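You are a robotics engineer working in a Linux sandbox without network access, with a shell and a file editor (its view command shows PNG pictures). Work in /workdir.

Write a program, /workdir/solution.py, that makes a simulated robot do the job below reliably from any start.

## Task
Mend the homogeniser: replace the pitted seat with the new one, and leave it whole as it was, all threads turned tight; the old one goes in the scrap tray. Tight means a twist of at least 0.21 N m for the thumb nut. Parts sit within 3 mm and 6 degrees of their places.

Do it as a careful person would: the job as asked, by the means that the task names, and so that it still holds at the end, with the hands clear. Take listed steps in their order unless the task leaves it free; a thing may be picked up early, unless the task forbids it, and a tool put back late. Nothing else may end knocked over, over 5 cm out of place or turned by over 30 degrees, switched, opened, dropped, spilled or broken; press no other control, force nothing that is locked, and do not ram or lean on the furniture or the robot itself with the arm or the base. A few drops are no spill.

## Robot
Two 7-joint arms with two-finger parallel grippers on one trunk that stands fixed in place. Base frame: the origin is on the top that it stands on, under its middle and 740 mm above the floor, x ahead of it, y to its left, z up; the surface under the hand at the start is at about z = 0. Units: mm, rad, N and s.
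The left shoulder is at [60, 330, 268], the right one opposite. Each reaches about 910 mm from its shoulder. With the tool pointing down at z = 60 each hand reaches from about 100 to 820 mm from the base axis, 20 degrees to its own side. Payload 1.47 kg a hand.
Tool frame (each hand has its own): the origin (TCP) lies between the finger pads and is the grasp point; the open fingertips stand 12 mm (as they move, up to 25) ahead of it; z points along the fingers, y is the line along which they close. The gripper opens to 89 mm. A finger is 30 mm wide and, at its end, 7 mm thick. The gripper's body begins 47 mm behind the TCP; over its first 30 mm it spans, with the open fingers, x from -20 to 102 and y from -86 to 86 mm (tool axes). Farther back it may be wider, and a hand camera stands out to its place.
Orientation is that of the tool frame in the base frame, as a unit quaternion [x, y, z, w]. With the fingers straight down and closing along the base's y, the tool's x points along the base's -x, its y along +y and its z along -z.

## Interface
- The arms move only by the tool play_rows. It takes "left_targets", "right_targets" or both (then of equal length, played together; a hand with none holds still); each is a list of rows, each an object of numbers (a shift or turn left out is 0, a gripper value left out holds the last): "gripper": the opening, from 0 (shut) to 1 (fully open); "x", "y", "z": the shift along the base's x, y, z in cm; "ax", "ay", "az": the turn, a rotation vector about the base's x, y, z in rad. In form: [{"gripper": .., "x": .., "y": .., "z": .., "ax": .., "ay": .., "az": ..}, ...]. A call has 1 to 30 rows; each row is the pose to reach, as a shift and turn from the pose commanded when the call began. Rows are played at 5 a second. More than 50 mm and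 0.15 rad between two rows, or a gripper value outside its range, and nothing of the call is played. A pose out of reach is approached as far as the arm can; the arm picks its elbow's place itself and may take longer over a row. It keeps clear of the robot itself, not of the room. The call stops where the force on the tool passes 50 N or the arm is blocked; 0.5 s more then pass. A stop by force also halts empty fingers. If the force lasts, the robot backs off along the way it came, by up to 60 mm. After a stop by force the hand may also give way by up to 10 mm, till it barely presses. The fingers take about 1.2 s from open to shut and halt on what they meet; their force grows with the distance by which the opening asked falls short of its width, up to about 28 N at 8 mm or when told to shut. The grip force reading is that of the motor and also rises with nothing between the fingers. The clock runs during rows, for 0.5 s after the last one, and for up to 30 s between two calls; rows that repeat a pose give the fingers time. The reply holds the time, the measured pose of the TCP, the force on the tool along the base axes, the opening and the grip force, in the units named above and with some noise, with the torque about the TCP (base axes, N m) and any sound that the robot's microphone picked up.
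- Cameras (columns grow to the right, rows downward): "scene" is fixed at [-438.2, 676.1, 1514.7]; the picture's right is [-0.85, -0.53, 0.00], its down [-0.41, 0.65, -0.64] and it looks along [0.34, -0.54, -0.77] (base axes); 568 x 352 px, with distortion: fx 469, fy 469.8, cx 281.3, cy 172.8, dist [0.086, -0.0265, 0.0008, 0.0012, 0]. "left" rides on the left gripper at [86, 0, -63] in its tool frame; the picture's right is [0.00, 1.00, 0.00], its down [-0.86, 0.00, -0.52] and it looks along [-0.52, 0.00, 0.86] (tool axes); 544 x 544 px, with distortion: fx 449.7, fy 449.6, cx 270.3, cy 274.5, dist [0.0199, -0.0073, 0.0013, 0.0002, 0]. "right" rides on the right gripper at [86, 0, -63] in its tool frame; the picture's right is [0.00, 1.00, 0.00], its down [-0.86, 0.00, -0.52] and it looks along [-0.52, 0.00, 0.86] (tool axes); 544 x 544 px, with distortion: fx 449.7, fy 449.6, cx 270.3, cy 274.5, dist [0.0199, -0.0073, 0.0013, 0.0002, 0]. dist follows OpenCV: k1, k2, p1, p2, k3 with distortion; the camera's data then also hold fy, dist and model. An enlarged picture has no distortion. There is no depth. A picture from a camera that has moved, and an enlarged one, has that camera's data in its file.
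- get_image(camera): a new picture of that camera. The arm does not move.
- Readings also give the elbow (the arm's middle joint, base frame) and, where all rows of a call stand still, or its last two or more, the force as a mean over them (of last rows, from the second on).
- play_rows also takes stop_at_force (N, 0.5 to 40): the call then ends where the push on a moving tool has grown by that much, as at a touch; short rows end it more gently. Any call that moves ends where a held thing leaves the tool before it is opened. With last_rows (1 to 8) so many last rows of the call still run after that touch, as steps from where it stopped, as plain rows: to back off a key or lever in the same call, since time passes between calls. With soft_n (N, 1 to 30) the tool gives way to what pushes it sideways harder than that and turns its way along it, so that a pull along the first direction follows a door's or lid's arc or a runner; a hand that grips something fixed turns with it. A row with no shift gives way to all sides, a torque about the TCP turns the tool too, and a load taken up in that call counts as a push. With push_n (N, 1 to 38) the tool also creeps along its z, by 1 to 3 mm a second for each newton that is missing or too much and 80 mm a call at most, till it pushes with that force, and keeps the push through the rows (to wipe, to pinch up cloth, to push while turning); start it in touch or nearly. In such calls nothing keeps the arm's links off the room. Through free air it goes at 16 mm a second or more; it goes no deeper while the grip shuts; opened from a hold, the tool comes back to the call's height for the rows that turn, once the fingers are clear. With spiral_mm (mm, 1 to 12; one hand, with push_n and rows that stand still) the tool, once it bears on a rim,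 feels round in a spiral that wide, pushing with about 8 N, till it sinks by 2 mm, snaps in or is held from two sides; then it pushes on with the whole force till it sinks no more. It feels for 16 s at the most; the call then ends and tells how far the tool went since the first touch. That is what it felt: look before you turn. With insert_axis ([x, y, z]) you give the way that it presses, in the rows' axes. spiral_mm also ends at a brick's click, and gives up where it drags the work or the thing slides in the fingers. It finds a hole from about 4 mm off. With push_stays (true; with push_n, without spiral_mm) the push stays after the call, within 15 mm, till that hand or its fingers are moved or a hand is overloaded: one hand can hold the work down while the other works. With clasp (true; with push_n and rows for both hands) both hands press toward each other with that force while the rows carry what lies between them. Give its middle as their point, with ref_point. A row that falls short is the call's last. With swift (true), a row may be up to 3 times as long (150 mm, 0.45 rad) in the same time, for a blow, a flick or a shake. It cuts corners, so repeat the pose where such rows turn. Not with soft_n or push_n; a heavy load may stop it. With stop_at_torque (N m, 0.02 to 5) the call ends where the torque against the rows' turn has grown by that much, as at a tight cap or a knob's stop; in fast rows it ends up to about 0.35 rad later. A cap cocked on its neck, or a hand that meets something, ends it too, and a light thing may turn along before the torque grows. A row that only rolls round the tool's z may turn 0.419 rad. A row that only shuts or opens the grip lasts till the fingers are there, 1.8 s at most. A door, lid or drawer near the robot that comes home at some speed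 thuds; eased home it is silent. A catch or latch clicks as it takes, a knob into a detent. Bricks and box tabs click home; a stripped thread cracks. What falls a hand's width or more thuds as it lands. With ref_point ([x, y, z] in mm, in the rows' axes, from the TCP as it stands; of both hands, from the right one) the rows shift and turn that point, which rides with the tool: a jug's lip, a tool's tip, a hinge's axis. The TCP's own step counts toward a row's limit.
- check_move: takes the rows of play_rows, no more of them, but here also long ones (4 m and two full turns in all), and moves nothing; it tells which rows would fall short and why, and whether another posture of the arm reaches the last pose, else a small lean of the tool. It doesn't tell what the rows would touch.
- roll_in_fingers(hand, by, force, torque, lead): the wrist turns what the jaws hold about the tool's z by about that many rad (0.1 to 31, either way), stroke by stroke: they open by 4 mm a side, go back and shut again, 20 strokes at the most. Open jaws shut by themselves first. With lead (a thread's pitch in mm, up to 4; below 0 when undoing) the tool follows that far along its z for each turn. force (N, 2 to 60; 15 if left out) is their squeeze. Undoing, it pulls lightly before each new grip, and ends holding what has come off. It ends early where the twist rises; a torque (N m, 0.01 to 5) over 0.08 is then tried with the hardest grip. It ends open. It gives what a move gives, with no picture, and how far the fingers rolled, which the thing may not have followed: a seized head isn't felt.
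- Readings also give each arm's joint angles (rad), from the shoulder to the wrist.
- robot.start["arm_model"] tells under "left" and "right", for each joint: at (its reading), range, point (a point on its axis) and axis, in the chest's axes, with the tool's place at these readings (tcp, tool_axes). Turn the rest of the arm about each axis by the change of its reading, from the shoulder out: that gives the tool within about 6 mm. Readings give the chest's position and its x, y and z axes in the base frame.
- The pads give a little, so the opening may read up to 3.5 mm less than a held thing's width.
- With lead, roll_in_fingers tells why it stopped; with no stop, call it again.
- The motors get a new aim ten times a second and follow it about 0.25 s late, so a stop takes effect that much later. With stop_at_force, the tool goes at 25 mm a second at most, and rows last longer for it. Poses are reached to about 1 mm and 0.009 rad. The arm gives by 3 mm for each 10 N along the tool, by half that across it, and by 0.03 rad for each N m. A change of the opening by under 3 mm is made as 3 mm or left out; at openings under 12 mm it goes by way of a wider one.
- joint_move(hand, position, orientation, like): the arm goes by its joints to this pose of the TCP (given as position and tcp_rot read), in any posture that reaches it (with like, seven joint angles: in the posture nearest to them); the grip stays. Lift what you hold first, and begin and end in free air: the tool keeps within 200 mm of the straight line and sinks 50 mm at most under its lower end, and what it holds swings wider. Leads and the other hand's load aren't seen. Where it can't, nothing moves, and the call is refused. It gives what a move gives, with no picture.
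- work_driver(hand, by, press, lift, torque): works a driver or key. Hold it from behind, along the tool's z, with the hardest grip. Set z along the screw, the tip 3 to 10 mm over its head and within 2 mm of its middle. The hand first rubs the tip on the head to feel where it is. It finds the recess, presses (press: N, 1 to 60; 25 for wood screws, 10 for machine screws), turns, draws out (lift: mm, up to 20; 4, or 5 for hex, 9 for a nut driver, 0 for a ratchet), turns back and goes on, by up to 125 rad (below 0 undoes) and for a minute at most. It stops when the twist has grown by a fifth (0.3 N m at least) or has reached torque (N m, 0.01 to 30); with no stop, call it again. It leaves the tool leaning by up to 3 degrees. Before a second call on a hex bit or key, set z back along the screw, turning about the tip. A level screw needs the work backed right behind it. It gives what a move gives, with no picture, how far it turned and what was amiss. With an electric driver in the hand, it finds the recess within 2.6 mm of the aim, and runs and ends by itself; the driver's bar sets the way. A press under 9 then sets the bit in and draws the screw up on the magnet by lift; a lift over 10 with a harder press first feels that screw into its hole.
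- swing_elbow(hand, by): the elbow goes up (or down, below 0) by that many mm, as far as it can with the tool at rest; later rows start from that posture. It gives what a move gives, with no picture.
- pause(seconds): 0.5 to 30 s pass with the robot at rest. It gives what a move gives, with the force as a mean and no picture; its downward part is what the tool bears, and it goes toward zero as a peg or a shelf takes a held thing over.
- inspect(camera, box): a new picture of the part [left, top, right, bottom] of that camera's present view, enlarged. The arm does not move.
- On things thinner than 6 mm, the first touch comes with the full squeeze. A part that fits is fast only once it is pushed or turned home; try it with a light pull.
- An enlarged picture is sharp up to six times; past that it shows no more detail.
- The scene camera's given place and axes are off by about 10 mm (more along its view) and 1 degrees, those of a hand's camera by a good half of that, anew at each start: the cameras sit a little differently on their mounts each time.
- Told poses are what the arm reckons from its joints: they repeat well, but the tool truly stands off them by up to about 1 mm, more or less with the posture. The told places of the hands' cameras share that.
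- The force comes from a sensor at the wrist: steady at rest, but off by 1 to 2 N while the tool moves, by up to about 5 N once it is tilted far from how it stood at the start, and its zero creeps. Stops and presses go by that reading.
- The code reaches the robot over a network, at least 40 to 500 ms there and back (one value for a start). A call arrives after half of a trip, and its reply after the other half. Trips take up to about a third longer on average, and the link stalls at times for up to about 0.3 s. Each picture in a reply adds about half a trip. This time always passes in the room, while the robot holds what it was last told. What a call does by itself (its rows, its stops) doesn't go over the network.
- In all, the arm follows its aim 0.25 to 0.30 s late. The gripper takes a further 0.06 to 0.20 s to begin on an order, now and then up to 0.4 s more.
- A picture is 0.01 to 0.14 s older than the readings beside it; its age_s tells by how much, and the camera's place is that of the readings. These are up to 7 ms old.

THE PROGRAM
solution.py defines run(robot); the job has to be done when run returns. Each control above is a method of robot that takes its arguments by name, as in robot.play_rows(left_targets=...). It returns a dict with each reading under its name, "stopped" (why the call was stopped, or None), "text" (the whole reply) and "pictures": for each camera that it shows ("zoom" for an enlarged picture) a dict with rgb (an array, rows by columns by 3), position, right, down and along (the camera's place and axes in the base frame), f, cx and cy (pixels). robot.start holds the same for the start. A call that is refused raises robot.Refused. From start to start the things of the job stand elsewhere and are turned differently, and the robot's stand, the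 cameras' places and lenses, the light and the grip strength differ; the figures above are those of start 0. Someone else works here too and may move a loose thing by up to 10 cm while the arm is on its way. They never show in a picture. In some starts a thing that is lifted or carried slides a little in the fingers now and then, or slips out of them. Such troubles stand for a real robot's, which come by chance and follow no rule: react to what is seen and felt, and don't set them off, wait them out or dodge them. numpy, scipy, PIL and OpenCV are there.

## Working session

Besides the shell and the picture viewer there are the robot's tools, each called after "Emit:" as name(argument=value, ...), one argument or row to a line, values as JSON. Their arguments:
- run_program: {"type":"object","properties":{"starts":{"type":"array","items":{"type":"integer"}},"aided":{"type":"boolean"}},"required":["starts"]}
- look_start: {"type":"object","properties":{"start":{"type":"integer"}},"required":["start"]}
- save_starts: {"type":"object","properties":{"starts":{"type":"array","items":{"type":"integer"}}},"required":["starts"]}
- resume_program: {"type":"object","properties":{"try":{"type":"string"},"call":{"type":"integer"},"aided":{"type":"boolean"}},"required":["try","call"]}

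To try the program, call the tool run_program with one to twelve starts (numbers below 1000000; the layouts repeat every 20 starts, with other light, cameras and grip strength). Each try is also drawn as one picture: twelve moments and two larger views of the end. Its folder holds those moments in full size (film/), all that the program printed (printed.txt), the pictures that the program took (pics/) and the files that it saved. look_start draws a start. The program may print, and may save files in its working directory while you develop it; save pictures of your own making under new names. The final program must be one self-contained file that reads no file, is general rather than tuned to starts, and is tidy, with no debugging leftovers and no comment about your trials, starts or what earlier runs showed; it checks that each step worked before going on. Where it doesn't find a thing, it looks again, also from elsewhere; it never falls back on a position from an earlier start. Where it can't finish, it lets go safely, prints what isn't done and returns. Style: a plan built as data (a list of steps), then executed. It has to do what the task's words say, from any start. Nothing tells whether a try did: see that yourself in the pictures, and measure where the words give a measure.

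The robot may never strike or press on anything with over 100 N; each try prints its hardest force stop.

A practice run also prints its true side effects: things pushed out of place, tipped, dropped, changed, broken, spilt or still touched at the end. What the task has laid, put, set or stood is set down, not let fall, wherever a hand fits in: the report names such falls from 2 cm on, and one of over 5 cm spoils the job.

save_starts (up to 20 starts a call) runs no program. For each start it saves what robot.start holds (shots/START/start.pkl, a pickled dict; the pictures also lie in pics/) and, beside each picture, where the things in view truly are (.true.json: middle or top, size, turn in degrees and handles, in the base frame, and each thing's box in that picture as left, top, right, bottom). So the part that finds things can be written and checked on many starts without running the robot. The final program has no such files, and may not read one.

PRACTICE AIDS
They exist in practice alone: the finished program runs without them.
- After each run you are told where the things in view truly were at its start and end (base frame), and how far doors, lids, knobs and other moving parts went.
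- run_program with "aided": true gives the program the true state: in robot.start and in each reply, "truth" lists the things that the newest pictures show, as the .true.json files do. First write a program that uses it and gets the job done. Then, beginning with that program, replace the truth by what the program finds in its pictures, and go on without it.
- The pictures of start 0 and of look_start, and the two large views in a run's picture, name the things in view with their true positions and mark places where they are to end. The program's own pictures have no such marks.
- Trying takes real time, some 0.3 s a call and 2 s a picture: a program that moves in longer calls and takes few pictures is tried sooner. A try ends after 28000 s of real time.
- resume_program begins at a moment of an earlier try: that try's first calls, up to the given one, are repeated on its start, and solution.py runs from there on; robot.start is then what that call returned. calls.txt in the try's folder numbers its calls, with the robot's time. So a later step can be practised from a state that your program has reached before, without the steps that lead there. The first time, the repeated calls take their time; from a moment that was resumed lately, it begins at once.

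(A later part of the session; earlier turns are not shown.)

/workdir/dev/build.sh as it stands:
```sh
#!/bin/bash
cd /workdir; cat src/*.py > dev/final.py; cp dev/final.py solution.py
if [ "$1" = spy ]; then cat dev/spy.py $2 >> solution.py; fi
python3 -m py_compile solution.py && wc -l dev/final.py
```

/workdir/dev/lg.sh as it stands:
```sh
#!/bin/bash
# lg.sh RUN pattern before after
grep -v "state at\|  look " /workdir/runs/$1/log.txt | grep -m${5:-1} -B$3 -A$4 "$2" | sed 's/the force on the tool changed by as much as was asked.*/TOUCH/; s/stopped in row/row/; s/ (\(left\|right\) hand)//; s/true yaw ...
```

Emit:
resume_program(
  try="019_start39",
  call=274,
  aided=true,
)

```text
start 39: the program ran to its end; ended at 1290 s after 438 calls; force stops 0; side effects: none; picture: runs/024_start39/film.png
truly, at the start (base frame, mm): homogeniser block middle [157.0, 72.0, 61.0], turned -126.0 degrees; new seat middle [300.0, 306.0, 13.0], turned -93.0 degrees; valve guide middle [157.0, 72.0, 44.0], turned -126.0 degrees; valve plunger middle [157.0, 73.0, 77.0], turned -126.0 degrees; valve spring middle [157.0, 72.0, 82.0], turned -127.0 degrees; yoke middle [157.0, 73.0, 100.0], turned -126.0 degrees; thumb nut middle [181.0, 105.0, 114.0], turned -126.0 degrees; thumb nut middle [133.0, 40.0, 114.0], turned -126.0 degrees; scrap top [323.0, -457.0, 4.0], turned -73.0 degrees; leaflet middle [545.0, -1.0, 133.0], turned -91.0 degrees; scrap tray middle [323.0, -457.0, 9.0], turned -73.0 degrees; spares tray middle [308.0, 305.0, 9.0], turned -93.0 degrees
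truly, at the end (base frame, mm): homogeniser block middle [157.0, 72.0, 61.0], turned -126.0 degrees; valve guide middle [157.0, 72.0, 44.0], turned -126.0 degrees; valve plunger middle [158.0, 73.0, 77.0], turned -126.0 degrees; valve spring middle [158.0, 73.0, 82.0], turned -126.0 degrees; yoke middle [157.0, 73.0, 100.0], turned -127.0 degrees; thumb nut middle [133.0, 40.0, 115.0], turned -46.0 degrees; pitted seat middle [324.0, -458.0, 13.0], turned 167.0 degrees; scrap top [323.0, -457.0, 4.0], turned -73.0 degrees; scrap tray middle [323.0, -457.0, 9.0], turned -73.0 degrees; wipes pack middle [585.0, -570.0, 38.0], turned -90.0 degrees
1290 The homogeniser is mended.
```

```bash
cd /workdir; grep "see\|TIPPED\|END\|PRINT\|STEP\|join" runs/024_start39/log.txt | awk '/STEP fit new seat/{f=1} f' | grep -v "see block\|plunger\|spring" | cut -c1-130 | awk '$0!~/see/ || $5>0.4 || $4>0.4' | head -70
```

```text
 616.1 STEP fit new seat cpu 6
 621.6     see new seat 0.28 (329.1,-26.4,0.0 y-68.2 t0.0) err [-1.9 -2.4 -3. ] true yaw -71.0 tilt 90 
 621.6     see new seat 0.54 (265.7,9.9,12.0 y-172.9 t90.0) err [-73.7  30.6   0. ] true yaw -71.0 tilt 90 
 621.6     see new seat 0.46 (338.0,-100.8,29.0 y-72.2 t81.7) err [  8.9 -85.5  18.3] true yaw -71.0 tilt 90 
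 621.6     see new seat 0.14 (156.9,72.4,26.8 y53.5 t0.0) err [-174.1   96.4   23.8] true yaw -71.0 tilt 90 
 641.3     see new seat 0.34 (257.6,6.2,-0.0 y-172.9 t0.0) err [-73.4  30.2  -3. ] true yaw -71.0 tilt 90 
 641.3     see new seat 0.73 (339.9,-19.7,12.0 y-39.8 t90.0) err [ 0.4  1.2 -0. ] true yaw -71.0 tilt 90 
 641.3     see new seat 0.30 (157.2,72.6,30.1 y53.5 t0.0) err [-173.8   96.6   27.1] true yaw -71.0 tilt 90 
 651.7     see new seat 0.29 (329.7,-24.9,-0.0 y-39.8 t0.0) err [-1.3 -0.9 -3. ] true yaw -71.0 tilt 90 
 651.7     see new seat 0.46 (329.2,-17.7,12.0 y108.9 t90.0) err [ 1.1 -2.3 -0. ] true yaw -71.0 tilt 90 
 651.7     see new seat 0.40 (337.9,-95.3,27.9 y-79.8 t60.9) err [  7.9 -79.2  20.3] true yaw -71.0 tilt 90 
 651.7     see new seat 0.25 (157.5,71.6,31.0 y53.5 t0.0) err [-173.5   95.6   28. ] true yaw -71.0 tilt 90 
 689.2     see new seat 0.22 (358.0,20.0,23.4 y29.9 t15.4) err [-0.9  1.2 -7. ] true yaw -150.0 tilt 90 HELD
 695.5 CHECK left hand would fall short: row 16, 17 (row 16: joint 6, 7 at its end (1 is at the shoulder); short by 24.0 mm and 0.
 695.5 CHECK left hand would fall short: row 16, 17 (row 16: joint 6, 7 at its end (1 is at the shoulder); short by 31.0 mm and 0.
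 695.5 CHECK left hand would fall short: row 16, 17 (row 16: joint 6, 7 at its end (1 is at the shoulder); short by 39.0 mm and 0.
 695.5 CHECK left hand would fall short: row 17, 18 (row 17: joint 6, 7 at its end (1 is at the shoulder); short by 25.0 mm and 0.
 695.5 CHECK left hand would fall short: row 17, 18 (row 17: joint 6, 7 at its end (1 is at the shoulder); short by 33.0 mm and 0.
 695.5 CHECK left hand would fall short: row 17, 18 (row 17: joint 6, 7 at its end (1 is at the shoulder); short by 42.0 mm and 0.
 695.5 CHECK left hand would fall short: row 18, 19 (row 18: joint 6, 7 at its end (1 is at the shoulder); short by 32.0 mm and 0.
 695.5 CHECK left hand would fall short: row 18, 19 (row 18: joint 6, 7 at its end (1 is at the shoulder); short by 41.0 mm and 0.
 695.5 CHECK left hand would fall short: row 18, 19 (row 18: joint 6, 7 at its end (1 is at the shoulder); short by 51.0 mm and 0.
 695.5 CHECK left hand would fall short: row 16, 17 (row 16: joint 6, 7 at its end (1 is at the shoulder); short by 25.0 mm and 0.
 695.5 CHECK left hand would fall short: row 16, 17 (row 16: joint 6, 7 at its end (1 is at the shoulder); short by 33.0 mm and 0.
 695.5 CHECK left hand would fall short: row 16, 17 (row 16: joint 6, 7 at its end (1 is at the shoulder); short by 42.0 mm and 0.
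 695.5 CHECK left hand would fall short: row 17, 18 (row 17: joint 6, 7 at its end (1 is at the shoulder); short by 31.0 mm and 0.
 695.5 CHECK left hand would fall short: row 17, 18 (row 17: joint 6, 7 at its end (1 is at the shoulder); short by 41.0 mm and 0.
 695.5 CHECK left hand would fall short: row 17, 18 (row 17: joint 6, 7 at its end (1 is at the shoulder); short by 52.0 mm and 0.
 707.3   #404 l join0 [348.2,13.3,420.4] h-48 F[0.1,-0.6,0.7] Tz-0.01 g42.2 J[46,-7,1,93,0,94,0]  
 723.5     see new seat 0.31 (331.2,-116.1,-0.0 y30.0 t0.0) err [ -29.8 -136.1   -3. ] true yaw -150.0 tilt 90 
 723.5     see new seat 0.42 (258.5,-1.7,12.0 y146.7 t90.0) err [-107.7  -14.4    0. ] true yaw -150.0 tilt 90 
 723.5     see new seat 0.43 (334.3,-88.7,24.7 y-90.0 t40.5) err [ -26.3 -114.5   19.6] true yaw -150.0 tilt 90 
 723.5     see new seat 0.00   
 752.8     see new seat 0.24 (357.9,19.7,0.0 y146.7 t0.0) err [-3.1 -0.3 -3. ] true yaw -150.0 tilt 90 
 752.8     see new seat 0.70 (364.9,13.7,12.0 y176.2 t90.0) err [-0.7  1.5  0. ] true yaw -150.0 tilt 90 
 752.8     see new seat 0.20 (156.8,72.4,20.1 y53.5 t0.0) err [-204.2   52.4   17.1] true yaw -150.0 tilt 90 
 762.9     see new seat 0.31 (357.6,25.6,0.0 y176.2 t0.0) err [-3.4  5.6 -3. ] true yaw -150.0 tilt 90 
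 762.9     see new seat 0.75 (365.1,13.3,12.0 y120.2 t90.0) err [-0.4  1.   0. ] true yaw -150.0 tilt 90 
 762.9     see new seat 0.31 (157.0,72.6,23.1 y53.5 t0.0) err [-204.    52.6   20.1] true yaw -150.0 tilt 90 
 787.4     see new seat 0.89 (340.0,0.6,37.5 y-90.1 t39.8) err [0.  1.3 0.5] true yaw -162.0 tilt 40 HELD
 797.3     see new seat 0.72 (342.4,-6.4,-0.0 y-90.0 t0.0) err [-0.6  1.6 -0. ] true yaw -151.0 tilt 0 
 797.3     see new seat 0.00   
 815.3     see new seat 0.86 (157.0,72.5,127.5 y53.2 t0.2) err [-1.  -0.5 -0.5] true yaw -37.0 tilt 0 HELD
 828.4     see new seat 0.78 (155.8,73.3,23.4 y53.8 t0.0) err [-1.2  0.3 -0.6] true yaw -37.0 tilt 0 
 828.4 STEP fit guide cpu 77
 842.4     see guide 0.99 (339.4,121.4,-0.0 y53.7 t0.0) err [-0.6  1.4 -0. ] true yaw -127.0 tilt 0 
 858.4     see guide 0.95 (156.1,73.6,127.4 y53.8 t0.2) err [ 0.1  0.6 -0.6] true yaw -126.0 tilt 0 HELD
 886.1     see guide 0.93 (156.4,72.2,29.6 y53.8 t0.1) err [-0.6  0.1 -0.4] true yaw -126.0 tilt 0 
 904.8     see guide 0.89 (157.0,71.9,29.0 y53.4 t0.3) err [ 0.1 -0.1 -1. ] true yaw -126.0 tilt 0 
 908.0     see guide 0.92 (157.3,72.2,29.3 y53.4 t0.1) err [ 0.3  0.2 -0.7] true yaw -126.0 tilt 0 
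 908.0 STEP fit yoke cpu 84
 913.2     see yoke 0.88 (240.0,-120.0,-0.0 y53.6 t0.0) err [ 0.  0. -0.] true yaw -126.0 tilt 0 
 925.5     see yoke 0.90 (155.6,73.1,128.1 y53.1 t0.2) err [-0.4  0.2 -0.9] true yaw -127.0 tilt 0 HELD
 946.8     see yoke 0.84 (157.2,73.6,93.7 y53.2 t0.4) err [ 0.1  0.6 -0.3] true yaw -126.0 tilt 0 
 946.8 STEP fit second nut cpu 87
 950.6     see second nut 0.35 (257.0,0.3,-0.0 y-150.0 t0.0) err [-5.  -2.7 -5.5] true yaw 118.0 tilt 90 
 950.6     see second nut 0.61 (270.5,7.7,14.4 y-138.2 t90.0) err [1.  0.6 0.4] true yaw 118.0 tilt 90 
 950.6     see second nut 0.21 (221.3,89.8,13.6 y-50.0 t38.8) err [-37.3  82.7   6.3] true yaw 118.0 tilt 90 
 950.6     see second nut 0.00   
 980.0     see second nut 0.85 (260.4,-1.7,34.5 y90.0 t40.1) err [ 0.4 -1.1 -1. ] true yaw -163.0 tilt 40 HELD
 988.4     see second nut 0.78 (260.5,3.0,-0.0 y90.0 t0.0) err [ 0.5 -0.  -0.5] true yaw -158.0 tilt 0 
 988.4     see second nut 0.00   
1002.4     see second nut 0.85 (133.7,41.0,126.9 y53.5 t1.2) err [-0.4 -0.2 -0.6] true yaw -164.0 tilt 0 HELD
1017.8     see second nut 0.77 (133.5,41.0,113.5 y53.4 t0.0) err [0.5 1.  0. ] true yaw -163.0 tilt 0 
1017.8 STEP fit first nut cpu 105
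1022.6     see first nut 0.35 (335.5,-108.5,0.0 y-72.5 t0.0) err [ 4.5  0.5 -5.5] true yaw -78.0 tilt 90 
1022.6     see first nut 0.78 (323.2,-110.3,14.4 y-171.2 t90.0) err [0.6 0.3 0.4] true yaw -78.0 tilt 90 
1022.6     see first nut 0.00   
1042.2     see first nut 0.39 (279.7,-38.4,31.6 y119.7 t25.9) err [ 1.9  0.9 -2.8] true yaw 30.0 tilt 47 HELD
1051.2     see first nut 0.82 (272.3,-42.6,-0.0 y120.0 t0.0) err [ 0.3  0.4 -0.5] true yaw 42.0 tilt 0 
```

View /workdir/runs/024_start39/film.png

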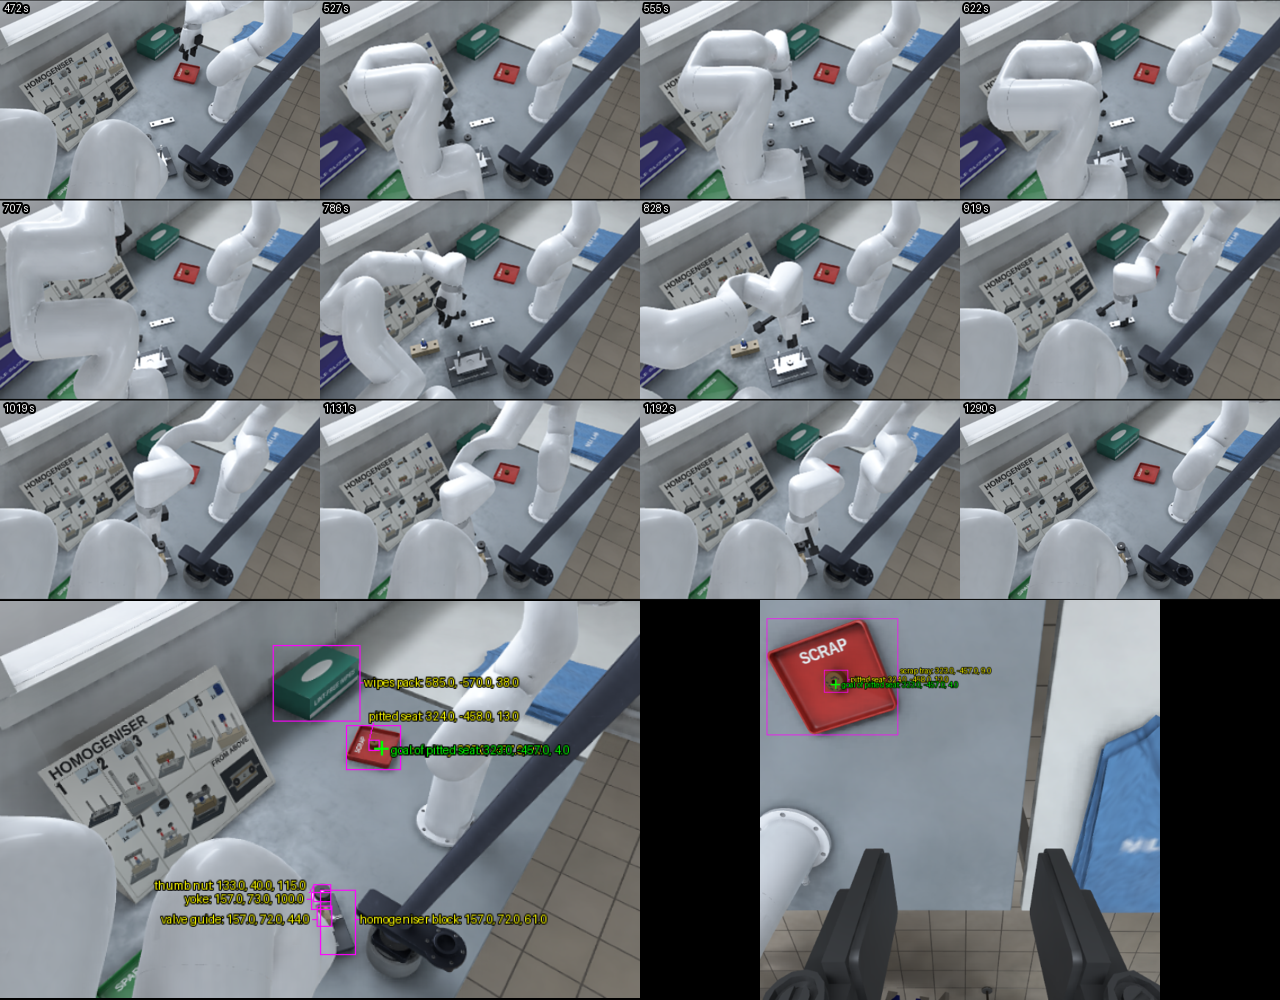

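```bash
cd /workdir; dev/build.sh spy; cp -r src dev/src_025
```

```text
1449 dev/final.py
```

Emit:
run_program(
  starts=[20,33,25,26,30,32,34,36],
  aided=true,
)

```text
start 20: the program ran to its end; ended at 1124 s after 680 calls; force stops 0; side effects: none; picture: runs/025_start20/film.png
truly, at the start (base frame, mm): homogeniser block middle [173.0, -30.0, 61.0], turned -128.0 degrees; new seat middle [293.0, 216.0, 13.0], turned -95.0 degrees; valve guide middle [173.0, -30.0, 44.0], turned -128.0 degrees; valve plunger middle [173.0, -30.0, 77.0], turned -128.0 degrees; yoke middle [173.0, -30.0, 100.0], turned -128.0 degrees; thumb nut middle [198.0, 1.0, 114.0], turned -128.0 degrees; thumb nut middle [148.0, -62.0, 114.0], turned -128.0 degrees; leaflet middle [481.0, -296.0, 133.0], turned -94.0 degrees; scrap tray middle [295.0, -658.0, 9.0], turned -81.0 degrees; wipes pack middle [585.0, -670.0, 38.0], turned -90.0 degrees; spares tray middle [301.0, 215.0, 9.0], turned -95.0 degrees
truly, at the end (base frame, mm): homogeniser block middle [173.0, -31.0, 61.0], turned -128.0 degrees; new seat middle [172.0, -31.0, 33.0], turned 172.0 degrees; valve guide middle [173.0, -30.0, 44.0], turned -128.0 degrees; valve plunger middle [173.0, -31.0, 77.0], turned -129.0 degrees; yoke middle [172.0, -31.0, 100.0], turned -129.0 degrees; thumb nut middle [197.0, 1.0, 115.0], turned -108.0 degrees; thumb nut middle [148.0, -62.0, 114.0], turned -40.0 degrees; pitted seat middle [296.0, -660.0, 13.0], turned 50.0 degrees; scrap top [295.0, -658.0, 4.0], turned -81.0 degrees; scrap tray middle [295.0, -658.0, 9.0], turned -81.0 degrees; wipes pack middle [585.0, -670.0, 38.0], turned -90.0 degrees
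510 scrap pitted seat: the pitted seat slipped out of the fingers
1124 The homogeniser is mended.

start 33: the program ran to its end; ended at 1186 s after 787 calls; force stops 0; side effects: none; picture: runs/025_start33/film.png
truly, at the start (base frame, mm): homogeniser block middle [167.0, 138.0, 61.0], turned -136.0 degrees; new seat middle [373.0, 344.0, 13.0], turned -84.0 degrees; valve guide middle [167.0, 138.0, 44.0], turned -136.0 degrees; valve plunger middle [167.0, 138.0, 77.0], turned -136.0 degrees; valve spring middle [167.0, 138.0, 82.0], turned -136.0 degrees; yoke middle [167.0, 138.0, 100.0], turned -136.0 degrees; thumb nut middle [196.0, 166.0, 114.0], turned -136.0 degrees; thumb nut middle [138.0, 110.0, 114.0], turned -136.0 degrees; leaflet middle [552.0, -123.0, 133.0], turned -81.0 degrees; spares tray middle [381.0, 345.0, 9.0], turned -84.0 degrees; glove pack middle [635.0, 420.0, 38.0], turned -90.0 degrees
truly, at the end (base frame, mm): homogeniser block middle [167.0, 138.0, 61.0], turned -136.0 degrees; new seat middle [373.0, 344.0, 13.0], turned -84.0 degrees; valve guide middle [167.0, 138.0, 44.0], turned -136.0 degrees; valve plunger middle [167.0, 138.0, 77.0], turned -136.0 degrees; valve spring middle [167.0, 138.0, 82.0], turned -136.0 degrees; yoke middle [167.0, 138.0, 100.0], turned -136.0 degrees; thumb nut middle [196.0, 166.0, 114.0], turned -136.0 degrees; thumb nut middle [138.0, 110.0, 114.0], turned -136.0 degrees; scrap top [314.0, -440.0, 4.0], turned -104.0 degrees; scrap tray middle [314.0, -440.0, 9.0], turned -104.0 degrees
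259 unscrew first nut: the block is nowhere to be seen
388 unscrew first nut: the block is nowhere to be seen
517 unscrew first nut: the block is nowhere to be seen
644 unscrew first nut: the block is nowhere to be seen
775 unscrew first nut: the block is nowhere to be seen
905 unscrew first nut: the block is nowhere to be seen
1034 unscrew first nut: the block is nowhere to be seen
1165 unscrew first nut: the block is nowhere to be seen
1186 Not done: unscrew first nut; unscrew second nut; take_off yoke; take_off guide; scrap pitted seat; fit new seat; fit guide; fit plunger; fit spring; fit yoke; fit second nut; fit first nut; run_down first nut; run_down second nut; tighten second nut; tighten first nut; tighten second nut; inspect yoke first nut second nut

start 25: the program ran to its end; ended at 1165 s after 677 calls; force stops 0; side effects: none; picture: runs/025_start25/film.png
truly, at the start (base frame, mm): homogeniser block middle [184.0, 58.0, 61.0], turned -148.0 degrees; new seat middle [387.0, 200.0, 13.0], turned -108.0 degrees; valve guide middle [184.0, 58.0, 44.0], turned -148.0 degrees; valve plunger middle [184.0, 57.0, 77.0], turned -148.0 degrees; valve spring middle [184.0, 57.0, 82.0], turned -148.0 degrees; yoke middle [184.0, 57.0, 100.0], turned -147.0 degrees; thumb nut middle [218.0, 79.0, 114.0], turned -148.0 degrees; thumb nut middle [150.0, 36.0, 114.0], turned -148.0 degrees; scrap top [334.0, -519.0, 4.0], turned -59.0 degrees; leaflet middle [589.0, -225.0, 133.0], turned -87.0 degrees; spares tray middle [394.0, 198.0, 9.0], turned -108.0 degrees; scrap tray middle [334.0, -519.0, 9.0], turned -59.0 degrees
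truly, at the end (base frame, mm): homogeniser block middle [184.0, 57.0, 61.0], turned -148.0 degrees; valve guide middle [184.0, 57.0, 44.0], turned -148.0 degrees; valve plunger middle [184.0, 56.0, 77.0], turned -149.0 degrees; valve spring middle [184.0, 56.0, 82.0], turned -149.0 degrees; yoke middle [185.0, 57.0, 100.0], turned -149.0 degrees; thumb nut middle [218.0, 78.0, 115.0], turned -33.0 degrees; thumb nut middle [150.0, 36.0, 114.0], turned -158.0 degrees; pitted seat middle [335.0, -521.0, 13.0], turned 151.0 degrees; scrap top [334.0, -519.0, 4.0], turned -59.0 degrees; scrap tray middle [334.0, -519.0, 9.0], turned -59.0 degrees
653 fit yoke: the fingers missed the yoke
737 fit first nut: the first nut slipped out of the fingers
1165 The homogeniser is mended.

start 26: the program ran to its end; ended at 1376 s after 652 calls; force stops 0; side effects: none; picture: runs/025_start26/film.png
truly, at the start (base frame, mm): homogeniser block middle [223.0, -121.0, 61.0], turned -91.0 degrees; new seat middle [331.0, 217.0, 13.0], turned -93.0 degrees; valve guide middle [223.0, -121.0, 44.0], turned -91.0 degrees; valve plunger middle [223.0, -121.0, 77.0], turned -91.0 degrees; yoke middle [223.0, -121.0, 100.0], turned -91.0 degrees; thumb nut middle [224.0, -81.0, 114.0], turned -91.0 degrees; thumb nut middle [222.0, -161.0, 114.0], turned -91.0 degrees; leaflet middle [496.0, -107.0, 133.0], turned -94.0 degrees; scrap tray middle [272.0, -617.0, 9.0], turned -109.0 degrees; spares tray middle [339.0, 217.0, 9.0], turned -93.0 degrees; wipes pack middle [585.0, -620.0, 38.0], turned -90.0 degrees
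truly, at the end (base frame, mm): homogeniser block middle [223.0, -121.0, 61.0], turned -91.0 degrees; valve guide middle [223.0, -122.0, 44.0], turned -91.0 degrees; valve plunger middle [223.0, -122.0, 77.0], turned -91.0 degrees; yoke middle [223.0, -121.0, 100.0], turned -91.0 degrees; thumb nut middle [224.0, -81.0, 114.0], turned 116.0 degrees; thumb nut middle [222.0, -161.0, 114.0], turned -158.0 degrees; pitted seat middle [273.0, -618.0, 13.0], turned 126.0 degrees; scrap top [273.0, -618.0, 4.0], turned -109.0 degrees; scrap tray middle [273.0, -618.0, 9.0], turned -109.0 degrees; wipes pack middle [585.0, -620.0, 38.0], turned -90.0 degrees
283 unscrew first nut: the first nut slipped out of the fingers
346 unscrew first nut: the fingers met something on their way to the first nut
385 unscrew first nut: the first nut slipped out of the fingers
789 fit yoke: the yoke slipped out of the fingers
883 fit yoke: the fingers missed the yoke
1376 The homogeniser is mended.

start 30: the program ran to its end; ended at 1054 s after 622 calls; force stops 1, the hardest at 50 N; side effects: none; picture: runs/025_start30/film.png
truly, at the start (base frame, mm): homogeniser block middle [233.0, -236.0, 61.0], turned -96.0 degrees; new seat middle [299.0, 318.0, 13.0], turned -90.0 degrees; valve guide middle [233.0, -236.0, 44.0], turned -96.0 degrees; valve plunger middle [233.0, -235.0, 77.0], turned -96.0 degrees; yoke middle [234.0, -235.0, 100.0], turned -96.0 degrees; thumb nut middle [237.0, -196.0, 114.0], turned -96.0 degrees; thumb nut middle [229.0, -275.0, 114.0], turned -96.0 degrees; scrap top [314.0, -484.0, 4.0], turned -108.0 degrees; leaflet middle [475.0, -124.0, 133.0], turned -99.0 degrees; scrap tray middle [314.0, -484.0, 9.0], turned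 -108.0 degrees; wipes pack middle [585.0, -570.0, 38.0], turned -90.0 degrees
truly, at the end (base frame, mm): homogeniser block middle [234.0, -236.0, 61.0], turned -96.0 degrees; valve guide middle [234.0, -236.0, 44.0], turned -96.0 degrees; valve plunger middle [233.0, -236.0, 77.0], turned -96.0 degrees; yoke middle [233.0, -235.0, 100.0], turned -96.0 degrees; thumb nut middle [238.0, -196.0, 114.0], turned 8.0 degrees; thumb nut middle [229.0, -275.0, 115.0], turned 41.0 degrees; pitted seat middle [315.0, -485.0, 13.0], turned 163.0 degrees; scrap top [315.0, -484.0, 4.0], turned -108.0 degrees; scrap tray middle [315.0, -484.0, 9.0], turned -108.0 degrees; wipes pack middle [585.0, -570.0, 38.0], turned -90.0 degrees
1054 The homogeniser is mended.

start 32: the program ran to its end; ended at 1089 s after 582 calls; force stops 0; side effects: none; picture: runs/025_start32/film.png
truly, at the start (base frame, mm): homogeniser block middle [166.0, 18.0, 61.0], turned -135.0 degrees; new seat middle [307.0, 192.0, 13.0], turned -94.0 degrees; valve guide middle [166.0, 18.0, 44.0], turned -135.0 degrees; valve plunger middle [166.0, 18.0, 77.0], turned -135.0 degrees; yoke middle [166.0, 18.0, 100.0], turned -135.0 degrees; thumb nut middle [194.0, 46.0, 114.0], turned -135.0 degrees; thumb nut middle [137.0, -11.0, 114.0], turned -135.0 degrees; scrap top [293.0, -630.0, 4.0], turned -69.0 degrees; leaflet middle [455.0, -293.0, 133.0], turned -99.0 degrees; scrap tray middle [293.0, -630.0, 9.0], turned -69.0 degrees; wipes pack middle [585.0, -670.0, 38.0], turned -90.0 degrees; spares tray middle [315.0, 192.0, 9.0], turned -94.0 degrees; glove pack middle [585.0, 270.0, 38.0], turned -90.0 degrees
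truly, at the end (base frame, mm): homogeniser block middle [166.0, 18.0, 61.0], turned -135.0 degrees; new seat middle [166.0, 17.0, 33.0], turned 167.0 degrees; valve guide middle [166.0, 18.0, 44.0], turned -135.0 degrees; valve plunger middle [165.0, 18.0, 77.0], turned -135.0 degrees; yoke middle [166.0, 18.0, 100.0], turned -135.0 degrees; thumb nut middle [194.0, 46.0, 114.0], turned 168.0 degrees; thumb nut middle [138.0, -11.0, 114.0], turned -47.0 degrees; pitted seat middle [295.0, -632.0, 13.0], turned 141.0 degrees; scrap top [293.0, -631.0, 4.0], turned -69.0 degrees; scrap tray middle [293.0, -631.0, 9.0], turned -69.0 degrees; wipes pack middle [585.0, -670.0, 38.0], turned -90.0 degrees
1089 The homogeniser is mended.

start 34: the program ran to its end; ended at 1144 s after 703 calls; force stops 0; side effects: none; picture: runs/025_start34/film.png
truly, at the start (base frame, mm): homogeniser block middle [361.0, 216.0, 61.0], turned -65.0 degrees; new seat middle [333.0, 449.0, 13.0], turned -86.0 degrees; valve guide middle [361.0, 216.0, 44.0], turned -65.0 degrees; valve plunger middle [361.0, 216.0, 77.0], turned -65.0 degrees; yoke middle [361.0, 216.0, 100.0], turned -65.0 degrees; thumb nut middle [344.0, 252.0, 114.0], turned -65.0 degrees; thumb nut middle [378.0, 179.0, 114.0], turned -65.0 degrees; scrap top [312.0, -304.0, 4.0], turned -81.0 degrees; leaflet middle [581.0, -11.0, 133.0], turned -94.0 degrees; spares tray middle [341.0, 450.0, 9.0], turned -86.0 degrees; scrap tray middle [312.0, -304.0, 9.0], turned -81.0 degrees; glove pack middle [635.0, 520.0, 38.0], turned -90.0 degrees
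truly, at the end (base frame, mm): homogeniser block middle [361.0, 216.0, 61.0], turned -65.0 degrees; valve guide middle [362.0, 215.0, 44.0], turned -65.0 degrees; valve plunger middle [362.0, 216.0, 77.0], turned -95.0 degrees; yoke middle [360.0, 216.0, 100.0], turned -65.0 degrees; thumb nut middle [344.0, 252.0, 114.0], turned -10.0 degrees; thumb nut middle [378.0, 180.0, 115.0], turned 57.0 degrees; pitted seat middle [314.0, -304.0, 13.0], turned -163.0 degrees; scrap top [313.0, -304.0, 4.0], turned -81.0 degrees; spares tray middle [341.0, 450.0, 9.0], turned -86.0 degrees
566 fit guide: the guide slipped out of the fingers
1144 The homogeniser is mended.

start 36: the program ran to its end; ended at 1065 s after 622 calls; force stops 0; side effects: none; picture: runs/025_start36/film.png
truly, at the start (base frame, mm): homogeniser block middle [234.0, -141.0, 61.0], turned -119.0 degrees; new seat middle [344.0, 163.0, 13.0], turned -89.0 degrees; valve guide middle [234.0, -141.0, 44.0], turned -119.0 degrees; valve plunger middle [234.0, -141.0, 77.0], turned -119.0 degrees; valve spring middle [234.0, -141.0, 82.0], turned -119.0 degrees; yoke middle [235.0, -141.0, 100.0], turned -119.0 degrees; thumb nut middle [254.0, -106.0, 114.0], turned -119.0 degrees; thumb nut middle [215.0, -176.0, 114.0], turned -119.0 degrees; scrap top [391.0, -604.0, 4.0], turned -67.0 degrees; scrap tray middle [391.0, -604.0, 9.0], turned -67.0 degrees; leaflet middle [529.0, -238.0, 133.0], turned -81.0 degrees; wipes pack middle [635.0, -670.0, 38.0], turned -90.0 degrees; spares tray middle [352.0, 163.0, 9.0], turned -89.0 degrees
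truly, at the end (base frame, mm): homogeniser block middle [234.0, -141.0, 61.0], turned -119.0 degrees; valve guide middle [234.0, -140.0, 44.0], turned -120.0 degrees; valve plunger middle [234.0, -140.0, 77.0], turned -117.0 degrees; valve spring middle [234.0, -141.0, 82.0], turned -117.0 degrees; yoke middle [234.0, -141.0, 100.0], turned -120.0 degrees; thumb nut middle [254.0, -106.0, 114.0], turned 124.0 degrees; thumb nut middle [215.0, -176.0, 115.0], turned 94.0 degrees; pitted seat middle [393.0, -607.0, 13.0], turned 143.0 degrees; scrap top [391.0, -604.0, 4.0], turned -67.0 degrees; scrap tray middle [391.0, -604.0, 9.0], turned -67.0 degrees
615 fit yoke: the fingers missed the yoke
1065 The homogeniser is mended.
```

```bash
cd /workdir; grep "see\|PRINT\|STEP\|mount\|CHECK" runs/025_start33/log.txt | cut -c1-170 | head -48; W=200 dev/lg.sh 025_start30 "50 N\|passed" 8 6
```

```text
   0.0 STEP survey cpu 0
  40.5     see block 0.29 (504.8,-36.4,14.9 y-80.8 t1.4) err [ 339.  -175.3   14.4] true yaw -136.0 tilt 0 
  40.5     see block 0.34 (547.6,-252.5,-0.9 y-81.6 t0.9) err [ 381.5 -390.9   -1.4] true yaw -136.0 tilt 0 
  40.5     see block 0.80 (167.1,134.7,-5.3 y44.4 t0.6) err [-0.3 -2.9 -5.8] true yaw -136.0 tilt 0 
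  40.5     see block 0.31 (370.4,674.6,4.6 y-89.2 t0.7) err [203.2 537.4   4.1] true yaw -136.0 tilt 0 
  40.5     see scrap tray 0.57 (306.9,-430.0,0.7 y-14.2 t0.1) err [-7.1 10.   0.2] true yaw -104.0 tilt 0 
  40.5     see scrap tray 1.00 (316.9,-441.9,-3.2 y76.0 t0.4) err [ 3.  -1.9 -3.7] true yaw -104.0 tilt 0 
  40.5     see scrap tray 0.00   
  40.5     see scrap tray 0.00   
  40.5     see spares tray 0.00   
  40.5     see spares tray 0.00   
  40.5     see spares tray 0.66 (370.2,342.1,-5.9 y-81.2 t0.6) err [-10.8  -2.8  -6.4] true yaw -84.0 tilt 0 
  40.5     see spares tray 0.73 (374.0,342.3,-8.6 y-83.7 t0.4) err [-7.  -2.8 -9.1] true yaw -84.0 tilt 0 
  40.5 STEP calibrate left cpu 68
  77.7     see block 0.83 (165.7,141.7,-3.2 y44.5 t0.3) err [-1.   3.7 -3.7] true yaw -136.0 tilt 0 
  84.4     see block 0.76 (162.8,138.3,-3.5 y44.4 t0.2) err [-4.4  0.4 -4. ] true yaw -136.0 tilt 0 
  89.7     see block 0.72 (164.3,140.8,-3.0 y44.4 t0.1) err [-2.7  2.9 -3.5] true yaw -136.0 tilt 0 
  97.5     see block 0.80 (169.8,140.8,-3.5 y44.5 t0.2) err [ 3.1  2.7 -4. ] true yaw -136.0 tilt 0 
 102.7     see block 0.69 (165.7,142.2,-3.3 y44.5 t0.8) err [-0.5  3.9 -3.8] true yaw -136.0 tilt 0 
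 102.7 mount left [ 4.1   3.39 -2.99  0.21 -0.16  0.94] (166.9,137.9,0.0 y43.4 t0.0)
 102.7 STEP calibrate right cpu 75
 122.6     see block 0.75 (170.3,145.2,10.3 y43.5 t0.5) err [2.9 7.5 9.8] true yaw -136.0 tilt 0 
 122.6 CHECK right hand would fall short: row 6, 7, 8, 9, 10, 11, 12, 13, 14, 15, 16, 17, 18, 19, 20, 21 (row 6: the arm would meet the other arm; short by 0.0 mm and 0.0
 122.6 CHECK right hand would fall short: row 5, 6, 7, 8, 9, 10, 11, 12, 13, 14, 15, 16, 17 (row 5: the arm would meet the other arm; short by 0.0 mm and 0.07 rad; no cle
 122.6 CHECK right hand would fall short: row 5, 6, 7, 8, 9, 10, 11, 12, 13, 14, 15, 16, 17 (row 5: the arm would meet the other arm; short by 0.0 mm and 0.105 rad; no cl
 122.6 CHECK right hand would fall short: row 6, 7, 8, 9, 10, 11, 12, 13, 14, 15, 16, 17, 18, 19, 20, 21 (row 6: the arm would meet the other arm; short by 0.0 mm and 0.0
 122.6 CHECK right hand would fall short: row 5, 6, 7, 8, 9, 10, 11, 12, 13, 14, 15, 16, 17 (row 5: the arm would meet the other arm; short by 0.0 mm and 0.07 rad; no cle
 122.6 CHECK right hand would fall short: row 6, 7, 8, 9, 10, 11, 12, 13, 14, 15, 16, 17, 18, 19, 20, 21 (row 6: the arm would meet the other arm; short by 0.0 mm and 0.0
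 122.6 CHECK right hand would fall short: row 5, 6, 7, 8, 9, 10, 11, 12, 13, 14, 15, 16, 17 (row 5: the arm would meet the other arm; short by 0.0 mm and 0.07 rad; no cle
 122.6 CHECK right hand would fall short: row 5, 6, 7, 8, 9, 10, 11, 12, 13, 14, 15, 16, 17 (row 5: the arm would meet the other arm; short by 0.0 mm and 0.105 rad; no cl
 122.6 CHECK right hand would fall short: row 5, 6, 7, 8, 9, 10, 11, 12, 13, 14, 15, 16, 17 (row 5: the arm would meet the other arm; short by 0.0 mm and 0.105 rad; no cl
 122.6 CHECK right hand would fall short: row 6, 7, 8, 9, 10, 11, 12, 13, 14, 15, 16, 17, 18, 19, 20, 21 (row 6: the arm would meet the other arm; short by 0.0 mm and 0.0
 122.6 CHECK right hand would fall short: row 5, 6, 7, 8, 9, 10, 11, 12, 13, 14, 15, 16, 17 (row 5: the arm would meet the other arm; short by 0.0 mm and 0.07 rad; no cle
 122.6 CHECK right hand would fall short: row 6, 7, 8, 9, 10, 11, 12, 13, 14, 15, 16, 17, 18, 19, 20, 21 (row 6: the arm would meet the other arm; short by 0.0 mm and 0.0
 122.6 CHECK right hand would fall short: row 5, 6, 7, 8, 9, 10, 11, 12, 13, 14, 15, 16, 17 (row 5: the arm would meet the other arm; short by 0.0 mm and 0.07 rad; no cle
 122.6 CHECK right hand would fall short: row 5, 6, 7, 8, 9, 10, 11, 12, 13, 14, 15, 16, 17 (row 5: the arm would meet the other arm; short by 0.0 mm and 0.105 rad; no cl
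 122.6 CHECK right hand would fall short: row 5, 6, 7, 8, 9, 10, 11, 12, 13, 14, 15, 16, 17 (row 5: the arm would meet the other arm; short by 0.0 mm and 0.105 rad; no cl
 122.6 CHECK right hand would fall short: row 4, 5, 6, 7, 8, 9 (row 4: the arm would meet the other arm; short by 5.0 mm and 0.052 rad; no clear posture reaches the last 
 122.6 CHECK right hand would fall short: row 4, 5, 6, 7, 8, 9 (row 4: the arm would meet the other arm; short by 3.0 mm and 0.087 rad; no clear posture reaches the last 
 122.6 CHECK right hand would fall short: row 5, 6, 7, 8, 9 (row 5: the arm would meet the other arm; short by 5.0 mm and 0.122 rad; no clear posture reaches the last pos
 122.6 CHECK right hand would fall short: row 3, 4, 5, 6, 7, 8, 9 (row 3: the arm would meet the other arm; short by 22.0 mm and 0.052 rad; no clear posture reaches the l
 122.6 CHECK right hand would fall short: row 4, 5, 6, 7, 8, 9, 10 (row 4: the arm would meet the other arm; short by 23.0 mm and 0.0 rad; no clear posture reaches the la
 122.6 CHECK right hand would fall short: row 8, 9, 10 (row 8: the arm would meet the other arm; short by 10.0 mm and 0.0 rad; no clear posture reaches the last pose from
 122.6 CHECK right hand would fall short: row 3, 4, 5, 6, 7, 8, 9, 10, 11 (row 3: the arm would meet the other arm; short by 6.0 mm and 0.035 rad; no clear posture reache
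 122.6 CHECK right hand would fall short: row 9, 10, 11, 12 (row 9: the arm would meet the other arm; short by 20.0 mm and 0.052 rad; no clear posture reaches the last po
 122.6 CHECK right hand would fall short: row 5, 6, 7, 8, 9, 10, 11, 12, 13 (row 5: the arm would meet the other arm; short by 16.0 mm and 0.0 rad; no clear posture reach
 122.6 CHECK right hand would fall short: row 10, 11, 12, 13, 14 (row 10: the arm would meet the other arm; short by 31.0 mm and 0.035 rad; no clear posture reaches the l
 122.6 CHECK right hand would fall short: row 11, 12, 13, 14, 15 (row 11: the arm would meet the other arm; short by 27.0 mm and 0.0 rad; no clear posture reaches the las
 452.7 #235 l play5 [233.4,-236.2,190.3] h-96 F[0.0,0.1,-0.2] Tz0.02 g55.5 J[61,26,15,89,-7,65,-19] 
 454.9 #236 l play4 [233.7,-235.9,100.5] h-96 F[0.0,0.1,-0.1] Tz0.02 g55.5 J[61,32,14,96,-9,53,-18] 
 457.3 #237 l play9 [233.8,-235.8,66.5] h-96 F[-0.2,0.2,0.1] Tz0.02 g55.5 J[61,35,14,97,-10,49,-17] 
 459.2 #238 l play1 [233.8,-235.6,66.4] h-96 F[0.2,0.5,0.1] Tz0.02 g38.1 J[61,35,14,97,-10,49,-17] 
 464.0 #239 l play21 [233.5,-235.6,166.7] h-96 F[0.3,0.4,-2.1] Tz0.01 g38.1 J[60,27,16,92,-8,62,-18] 
 470.1 #242 l play26 [160.0,-0.4,67.4] h-96 F[0.2,0.6,-1.7] Tz0.01 g38.1 J[53,-6,21,154,4,32,-26] 
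 470.1 see guide 0.96 (160.3,0.0,30.4 y-96.6 t0.2) err [ 0.3 1. -0.6] ty -96.0 tilt 0 HELD
 471.9 #244 l play3 [159.9,-0.4,49.0] h-96 F[0.1,0.3,-2.0] Tz0.02 g38.1 J[52,-2,21,155,2,28,-25] 
 473.4 #245 l play5 [159.7,-0.6,35.9] h-96 F[0.4,0.1,-1.9] Tz0.01 g38.1 J[52,0,21,155,0,25,-23] row 5: the force on the tool passed its limit at 50 N (the readings 
 474.6 #246 l play1 [159.6,-0.8,35.9] h-96 F[0.3,0.4,0.3] Tz0.02 g56.7 J[52,0,21,155,0,25,-23] 
 476.0 #247 l play4 [159.3,-0.3,76.6] h-96 F[-0.2,0.2,0.0] Tz0.01 g56.7 J[53,-8,21,154,5,34,-27] 
 477.4 #249 l play3 [160.4,-0.8,130.3] h-96 F[0.0,0.2,0.3] Tz0.01 g56.7 J[54,-16,20,150,8,45,-29] 
 477.4 see guide 0.85 (159.6,-1.0,-0.0 y-96.6 t0.0) err [-0.4 -0. -0. ] ty -96.0 tilt 0 
 477.4 STEP scrap pitted seat cpu 95
 484.8 #252 l play30 [335.1,537.6,376.0] h-12 F[0.3,0.6,0.4] Tz0.02 g56.7 J[6,-30,-31,116,-15,91,-33] 
```

```bash
cd /workdir; for r in 25 26 36; do W=170 dev/lg.sh 025_start$r "missed the yoke" 7 16 | grep -v "see block"; echo; done
```

```text
 640.1 STEP fit yoke cpu 101
 645.2 #339 r play11 [360.6,0.9,130.2] h32 F[0.2,0.4,-0.4] Tz-0.01 g43.5 J[-8,6,57,130,-7,47,22] 
 645.2 see yoke 0.95 (360.4,0.0,-0.0 y31.7 t0.0) err [-1.6 0. -0. ] ty -148.0 tilt 0 
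 647.0 #342 r play1 [360.2,0.9,129.7] h32 F[0.3,0.2,-0.5] Tz-0.01 g43.5 J[-8,6,57,130,-7,47,22] 
 649.3 #343 r play4 [361.0,0.9,46.1] h32 F[0.0,0.2,-0.4] Tz-0.02 g43.5 J[-1,21,48,132,-27,36,36] 
 651.1 #344 r play5 [361.2,0.8,27.2] h32 F[0.1,0.1,-0.5] Tz-0.01 g43.5 J[1,24,45,132,-31,34,38] 
 652.9 #345 r play1 [361.2,0.7,27.2] h32 F[0.0,0.1,-0.5] Tz-0.01 g0.0 J[1,24,45,132,-31,34,38] 
 652.9 PRINT fit yoke: the fingers missed the yoke
 652.9 STEP free_hand cpu 102
 654.6 #346 r play1 [361.2,0.7,27.2] h32 F[0.0,0.1,-0.7] Tz-0.01 g40.1 J[1,24,45,132,-31,34,38] 
 658.9 #347 r play14 [360.4,1.1,189.2] h32 F[-0.2,0.2,-0.2] Tz-0.02 g40.1 J[-11,-3,58,125,3,56,14] 
 658.9 STEP fit yoke cpu 102
 660.2 #349 r play2 [360.8,1.0,129.5] h32 F[0.0,0.4,-1.0] Tz-0.03 g44.1 J[-13,7,62,130,-9,47,23] 
 660.2 see yoke 0.13 (351.5,-10.1,-0.0 y35.2 t0.0) err [21.5 66.9 -0. ] ty -144.0 tilt 0 
 660.2 see yoke 0.66 (327.7,-76.2,-0.0 y35.2 t0.0) err [-2.3 0.8 -0. ] ty -144.0 tilt 0 
 660.2 see yoke 0.00 
 668.7 #352 r play5 [328.2,-75.7,129.3] h35 F[0.0,0.2,-0.9] Tz-0.02 g44.1 J[-10,-18,53,146,19,47,-6] 
 668.7 see yoke 0.86 (329.3,-77.2,-0.0 y35.0 t0.0) err [-0.7 -0.2 -0. ] ty -144.0 tilt 0 
 670.5 #355 r play1 [328.9,-76.0,129.5] h35 F[0.1,0.4,-0.6] Tz-0.01 g44.1 J[-10,-17,53,145,19,47,-6] 
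 672.1 #356 r play4 [329.4,-76.5,45.5] h35 F[0.2,0.3,-0.5] Tz-0.01 g44.1 J[-18,5,60,149,-9,28,15] 
 673.8 #357 r play5 [328.9,-76.3,26.6] h35 F[0.1,0.0,-0.4] Tz-0.01 g44.1 J[-16,11,56,149,-22,26,24] 
 675.3 #358 r play1 [329.0,-76.5,26.5] h35 F[0.1,0.2,-0.6] Tz-0.02 g26.0 J[-16,11,56,149,-22,26,24] 
 677.4 #359 r play7 [329.0,-76.3,56.2] h35 F[0.0,0.0,-3.4] Tz-0.02 g26.0 J[-23,1,66,149,-3,30,10] 
 681.5 #361 r play15 [184.2,57.4,154.4] h31 F[0.4,0.1,-3.0] Tz0.0 g26.0 J[-3,-22,72,136,26,54,21] 

 846.2 see yoke 0.00 
 846.2 see yoke 0.96 (274.2,-14.8,6.2 y88.5 t9.3) err [-0.5 -0.9 -1.9] ty -91.0 tilt 8 
 846.2 see yoke 0.03 (223.2,-122.1,91.5 y89.0 t0.0) err [ -51.8 -109.1 83.5] ty -91.0 tilt 8 
 877.6 #384 r play2 [274.8,-10.1,129.7] h88 F[0.0,-0.2,-0.6] Tz0.0 g49.5 J[14,-2,42,134,0,56,-31] 
 879.1 #385 r play3 [275.0,-9.7,62.8] h88 F[0.0,-0.1,0.1] Tz0.0 g49.5 J[16,9,41,137,-11,45,-23] 
 881.5 #386 r play8 [274.7,-9.7,32.5] h88 F[0.0,0.0,0.0] Tz0.01 g49.5 J[17,15,39,138,-17,41,-19] 
 883.3 #387 r play1 [274.6,-9.8,32.6] h88 F[0.0,0.0,0.1] Tz0.01 g0.0 J[17,15,39,138,-17,41,-19] 
 883.3 PRINT fit yoke: the fingers missed the yoke
 883.3 STEP free_hand cpu 214
 885.1 #388 r play1 [274.6,-9.8,32.5] h88 F[0.0,0.0,0.0] Tz0.01 g40.0 J[17,15,39,138,-17,41,-19] 
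 888.8 #389 r play14 [274.3,-10.0,190.3] h88 F[-0.1,0.0,0.2] Tz0.01 g40.0 J[15,-9,41,129,4,67,-36] 
 888.8 STEP fit yoke cpu 214
 890.8 #391 r play4 [273.0,-13.5,129.9] h88 F[-0.2,-0.5,0.4] Tz0.0 g44.0 J[16,-11,39,143,10,45,-40] 
 890.8 see yoke 0.77 (328.6,-12.9,-0.0 y106.7 t0.0) err [-0.4 0.1 -0. ] ty -73.0 tilt 0 
 890.8 see yoke 0.00 
 900.7 #394 r play14 [327.1,-12.0,131.1] h107 F[-0.3,-0.1,0.7] Tz0.0 g44.0 J[16,-3,33,137,2,46,-59] 
 900.7 see yoke 0.97 (329.0,-13.0,-0.0 y106.6 t0.0) err [ 0. -0. -0.] ty -73.0 tilt 0 
 900.7 see yoke 0.00 
 908.4 #397 r play9 [327.6,-12.1,130.8] h107 F[0.0,0.4,0.4] Tz0.0 g44.0 J[17,-3,32,137,2,46,-59] 
 910.0 #398 r play4 [326.8,-12.4,46.1] h107 F[-0.1,-0.2,0.1] Tz0.01 g44.0 J[19,11,30,140,-10,31,-50] 
 911.9 #399 r play5 [327.3,-11.9,26.7] h107 F[0.0,-0.4,0.4] Tz0.0 g44.0 J[20,14,28,140,-14,28,-47] 
 913.5 #400 r play1 [327.4,-12.0,27.1] h107 F[0.3,0.0,0.4] Tz-0.01 g26.0 J[20,14,28,140,-14,28,-47] 
 915.7 #401 r play7 [327.6,-12.6,57.0] h107 F[-0.2,-0.2,-2.2] Tz0.0 g26.0 J[18,9,31,140,-8,33,-51] 
 920.9 #403 r play20 [221.9,-120.3,155.4] h89 F[-0.1,-0.3,-1.7] Tz-0.01 g26.0 J[22,-43,30,161,23,60,-56] 

 603.2 STEP fit yoke cpu 107
 608.3 #320 l play10 [301.4,20.9,130.3] h-119 F[0.4,-0.5,0.2] Tz0.01 g43.5 J[39,-7,13,142,2,45,-69] 
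 608.3 see yoke 0.94 (301.5,20.2,-0.0 y60.8 t0.0) err [ 0.5 0.2 -0. ] ty -119.0 tilt 0 
 610.0 #323 l play1 [301.3,20.6,130.4] h-119 F[0.4,-0.7,0.5] Tz0.01 g43.5 J[39,-7,13,142,2,45,-69] 
 611.4 #324 l play4 [301.6,20.4,46.1] h-119 F[0.7,-0.9,0.3] Tz0.01 g43.5 J[39,6,13,145,-3,29,-65] 
 613.1 #325 l play5 [301.8,20.6,26.9] h-119 F[0.4,-0.8,0.3] Tz0.01 g43.5 J[39,9,12,145,-5,25,-64] 
 614.6 #326 l play1 [301.7,20.6,26.9] h-119 F[0.5,-0.6,0.2] Tz0.0 g0.0 J[39,9,12,145,-5,25,-64] 
 614.6 PRINT fit yoke: the fingers missed the yoke
 614.6 STEP free_hand cpu 107
 616.0 #327 l play1 [301.7,20.6,26.9] h-119 F[0.5,-0.6,0.2] Tz0.0 g39.9 J[39,9,12,145,-5,25,-64] 
 619.5 #328 l play14 [301.9,20.6,190.4] h-119 F[0.5,-0.6,-0.3] Tz0.0 g39.9 J[38,-13,13,137,3,55,-70] 
 619.5 STEP fit yoke cpu 107
 620.8 #330 l play2 [301.9,20.1,130.3] h-119 F[0.2,-0.9,-0.1] Tz0.0 g44.1 J[38,-7,14,142,2,45,-69] 
 620.8 see yoke 0.08 (295.7,20.3,-0.0 y63.7 t0.0) err [ 59.7 -26.7 -0. ] ty -118.0 tilt 0 
 620.8 see yoke 0.90 (235.7,46.2,0.0 y61.9 t0.0) err [-0.3 -0.8 0. ] ty -118.0 tilt 0 
 620.8 see yoke 0.00 
 628.4 #333 l play4 [236.0,46.8,130.2] h-118 F[0.5,-0.9,0.2] Tz0.01 g44.1 J[42,-19,17,153,7,45,-66] 
 628.4 see yoke 0.94 (236.1,46.5,-0.0 y61.9 t0.0) err [ 0.1 -0.5 -0. ] ty -118.0 tilt 0 
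 630.1 #336 l play1 [236.3,46.8,130.2] h-118 F[0.4,-0.8,0.2] Tz0.01 g44.1 J[42,-19,17,153,7,45,-66] 
 631.6 #337 l play4 [235.9,47.0,46.4] h-118 F[0.5,-0.6,0.2] Tz0.01 g44.1 J[40,-4,19,157,3,27,-62] 
 633.2 #338 l play5 [236.6,46.9,26.6] h-118 F[0.5,-0.3,0.0] Tz0.01 g44.1 J[39,1,19,157,-1,22,-60] 
 634.7 #339 l play1 [236.5,47.0,26.5] h-118 F[0.6,-0.9,-0.2] Tz0.02 g26.1 J[39,1,19,157,0,22,-60] 
 636.8 #340 l play7 [236.5,46.6,56.6] h-118 F[0.6,-0.2,-1.9] Tz0.0 g26.1 J[40,-6,19,157,4,29,-63] 
 641.6 #342 l play20 [235.5,-139.9,155.4] h-119 F[0.7,-0.5,-2.0] Tz0.0 g26.1 J[45,12,26,116,-6,53,-45] 
```

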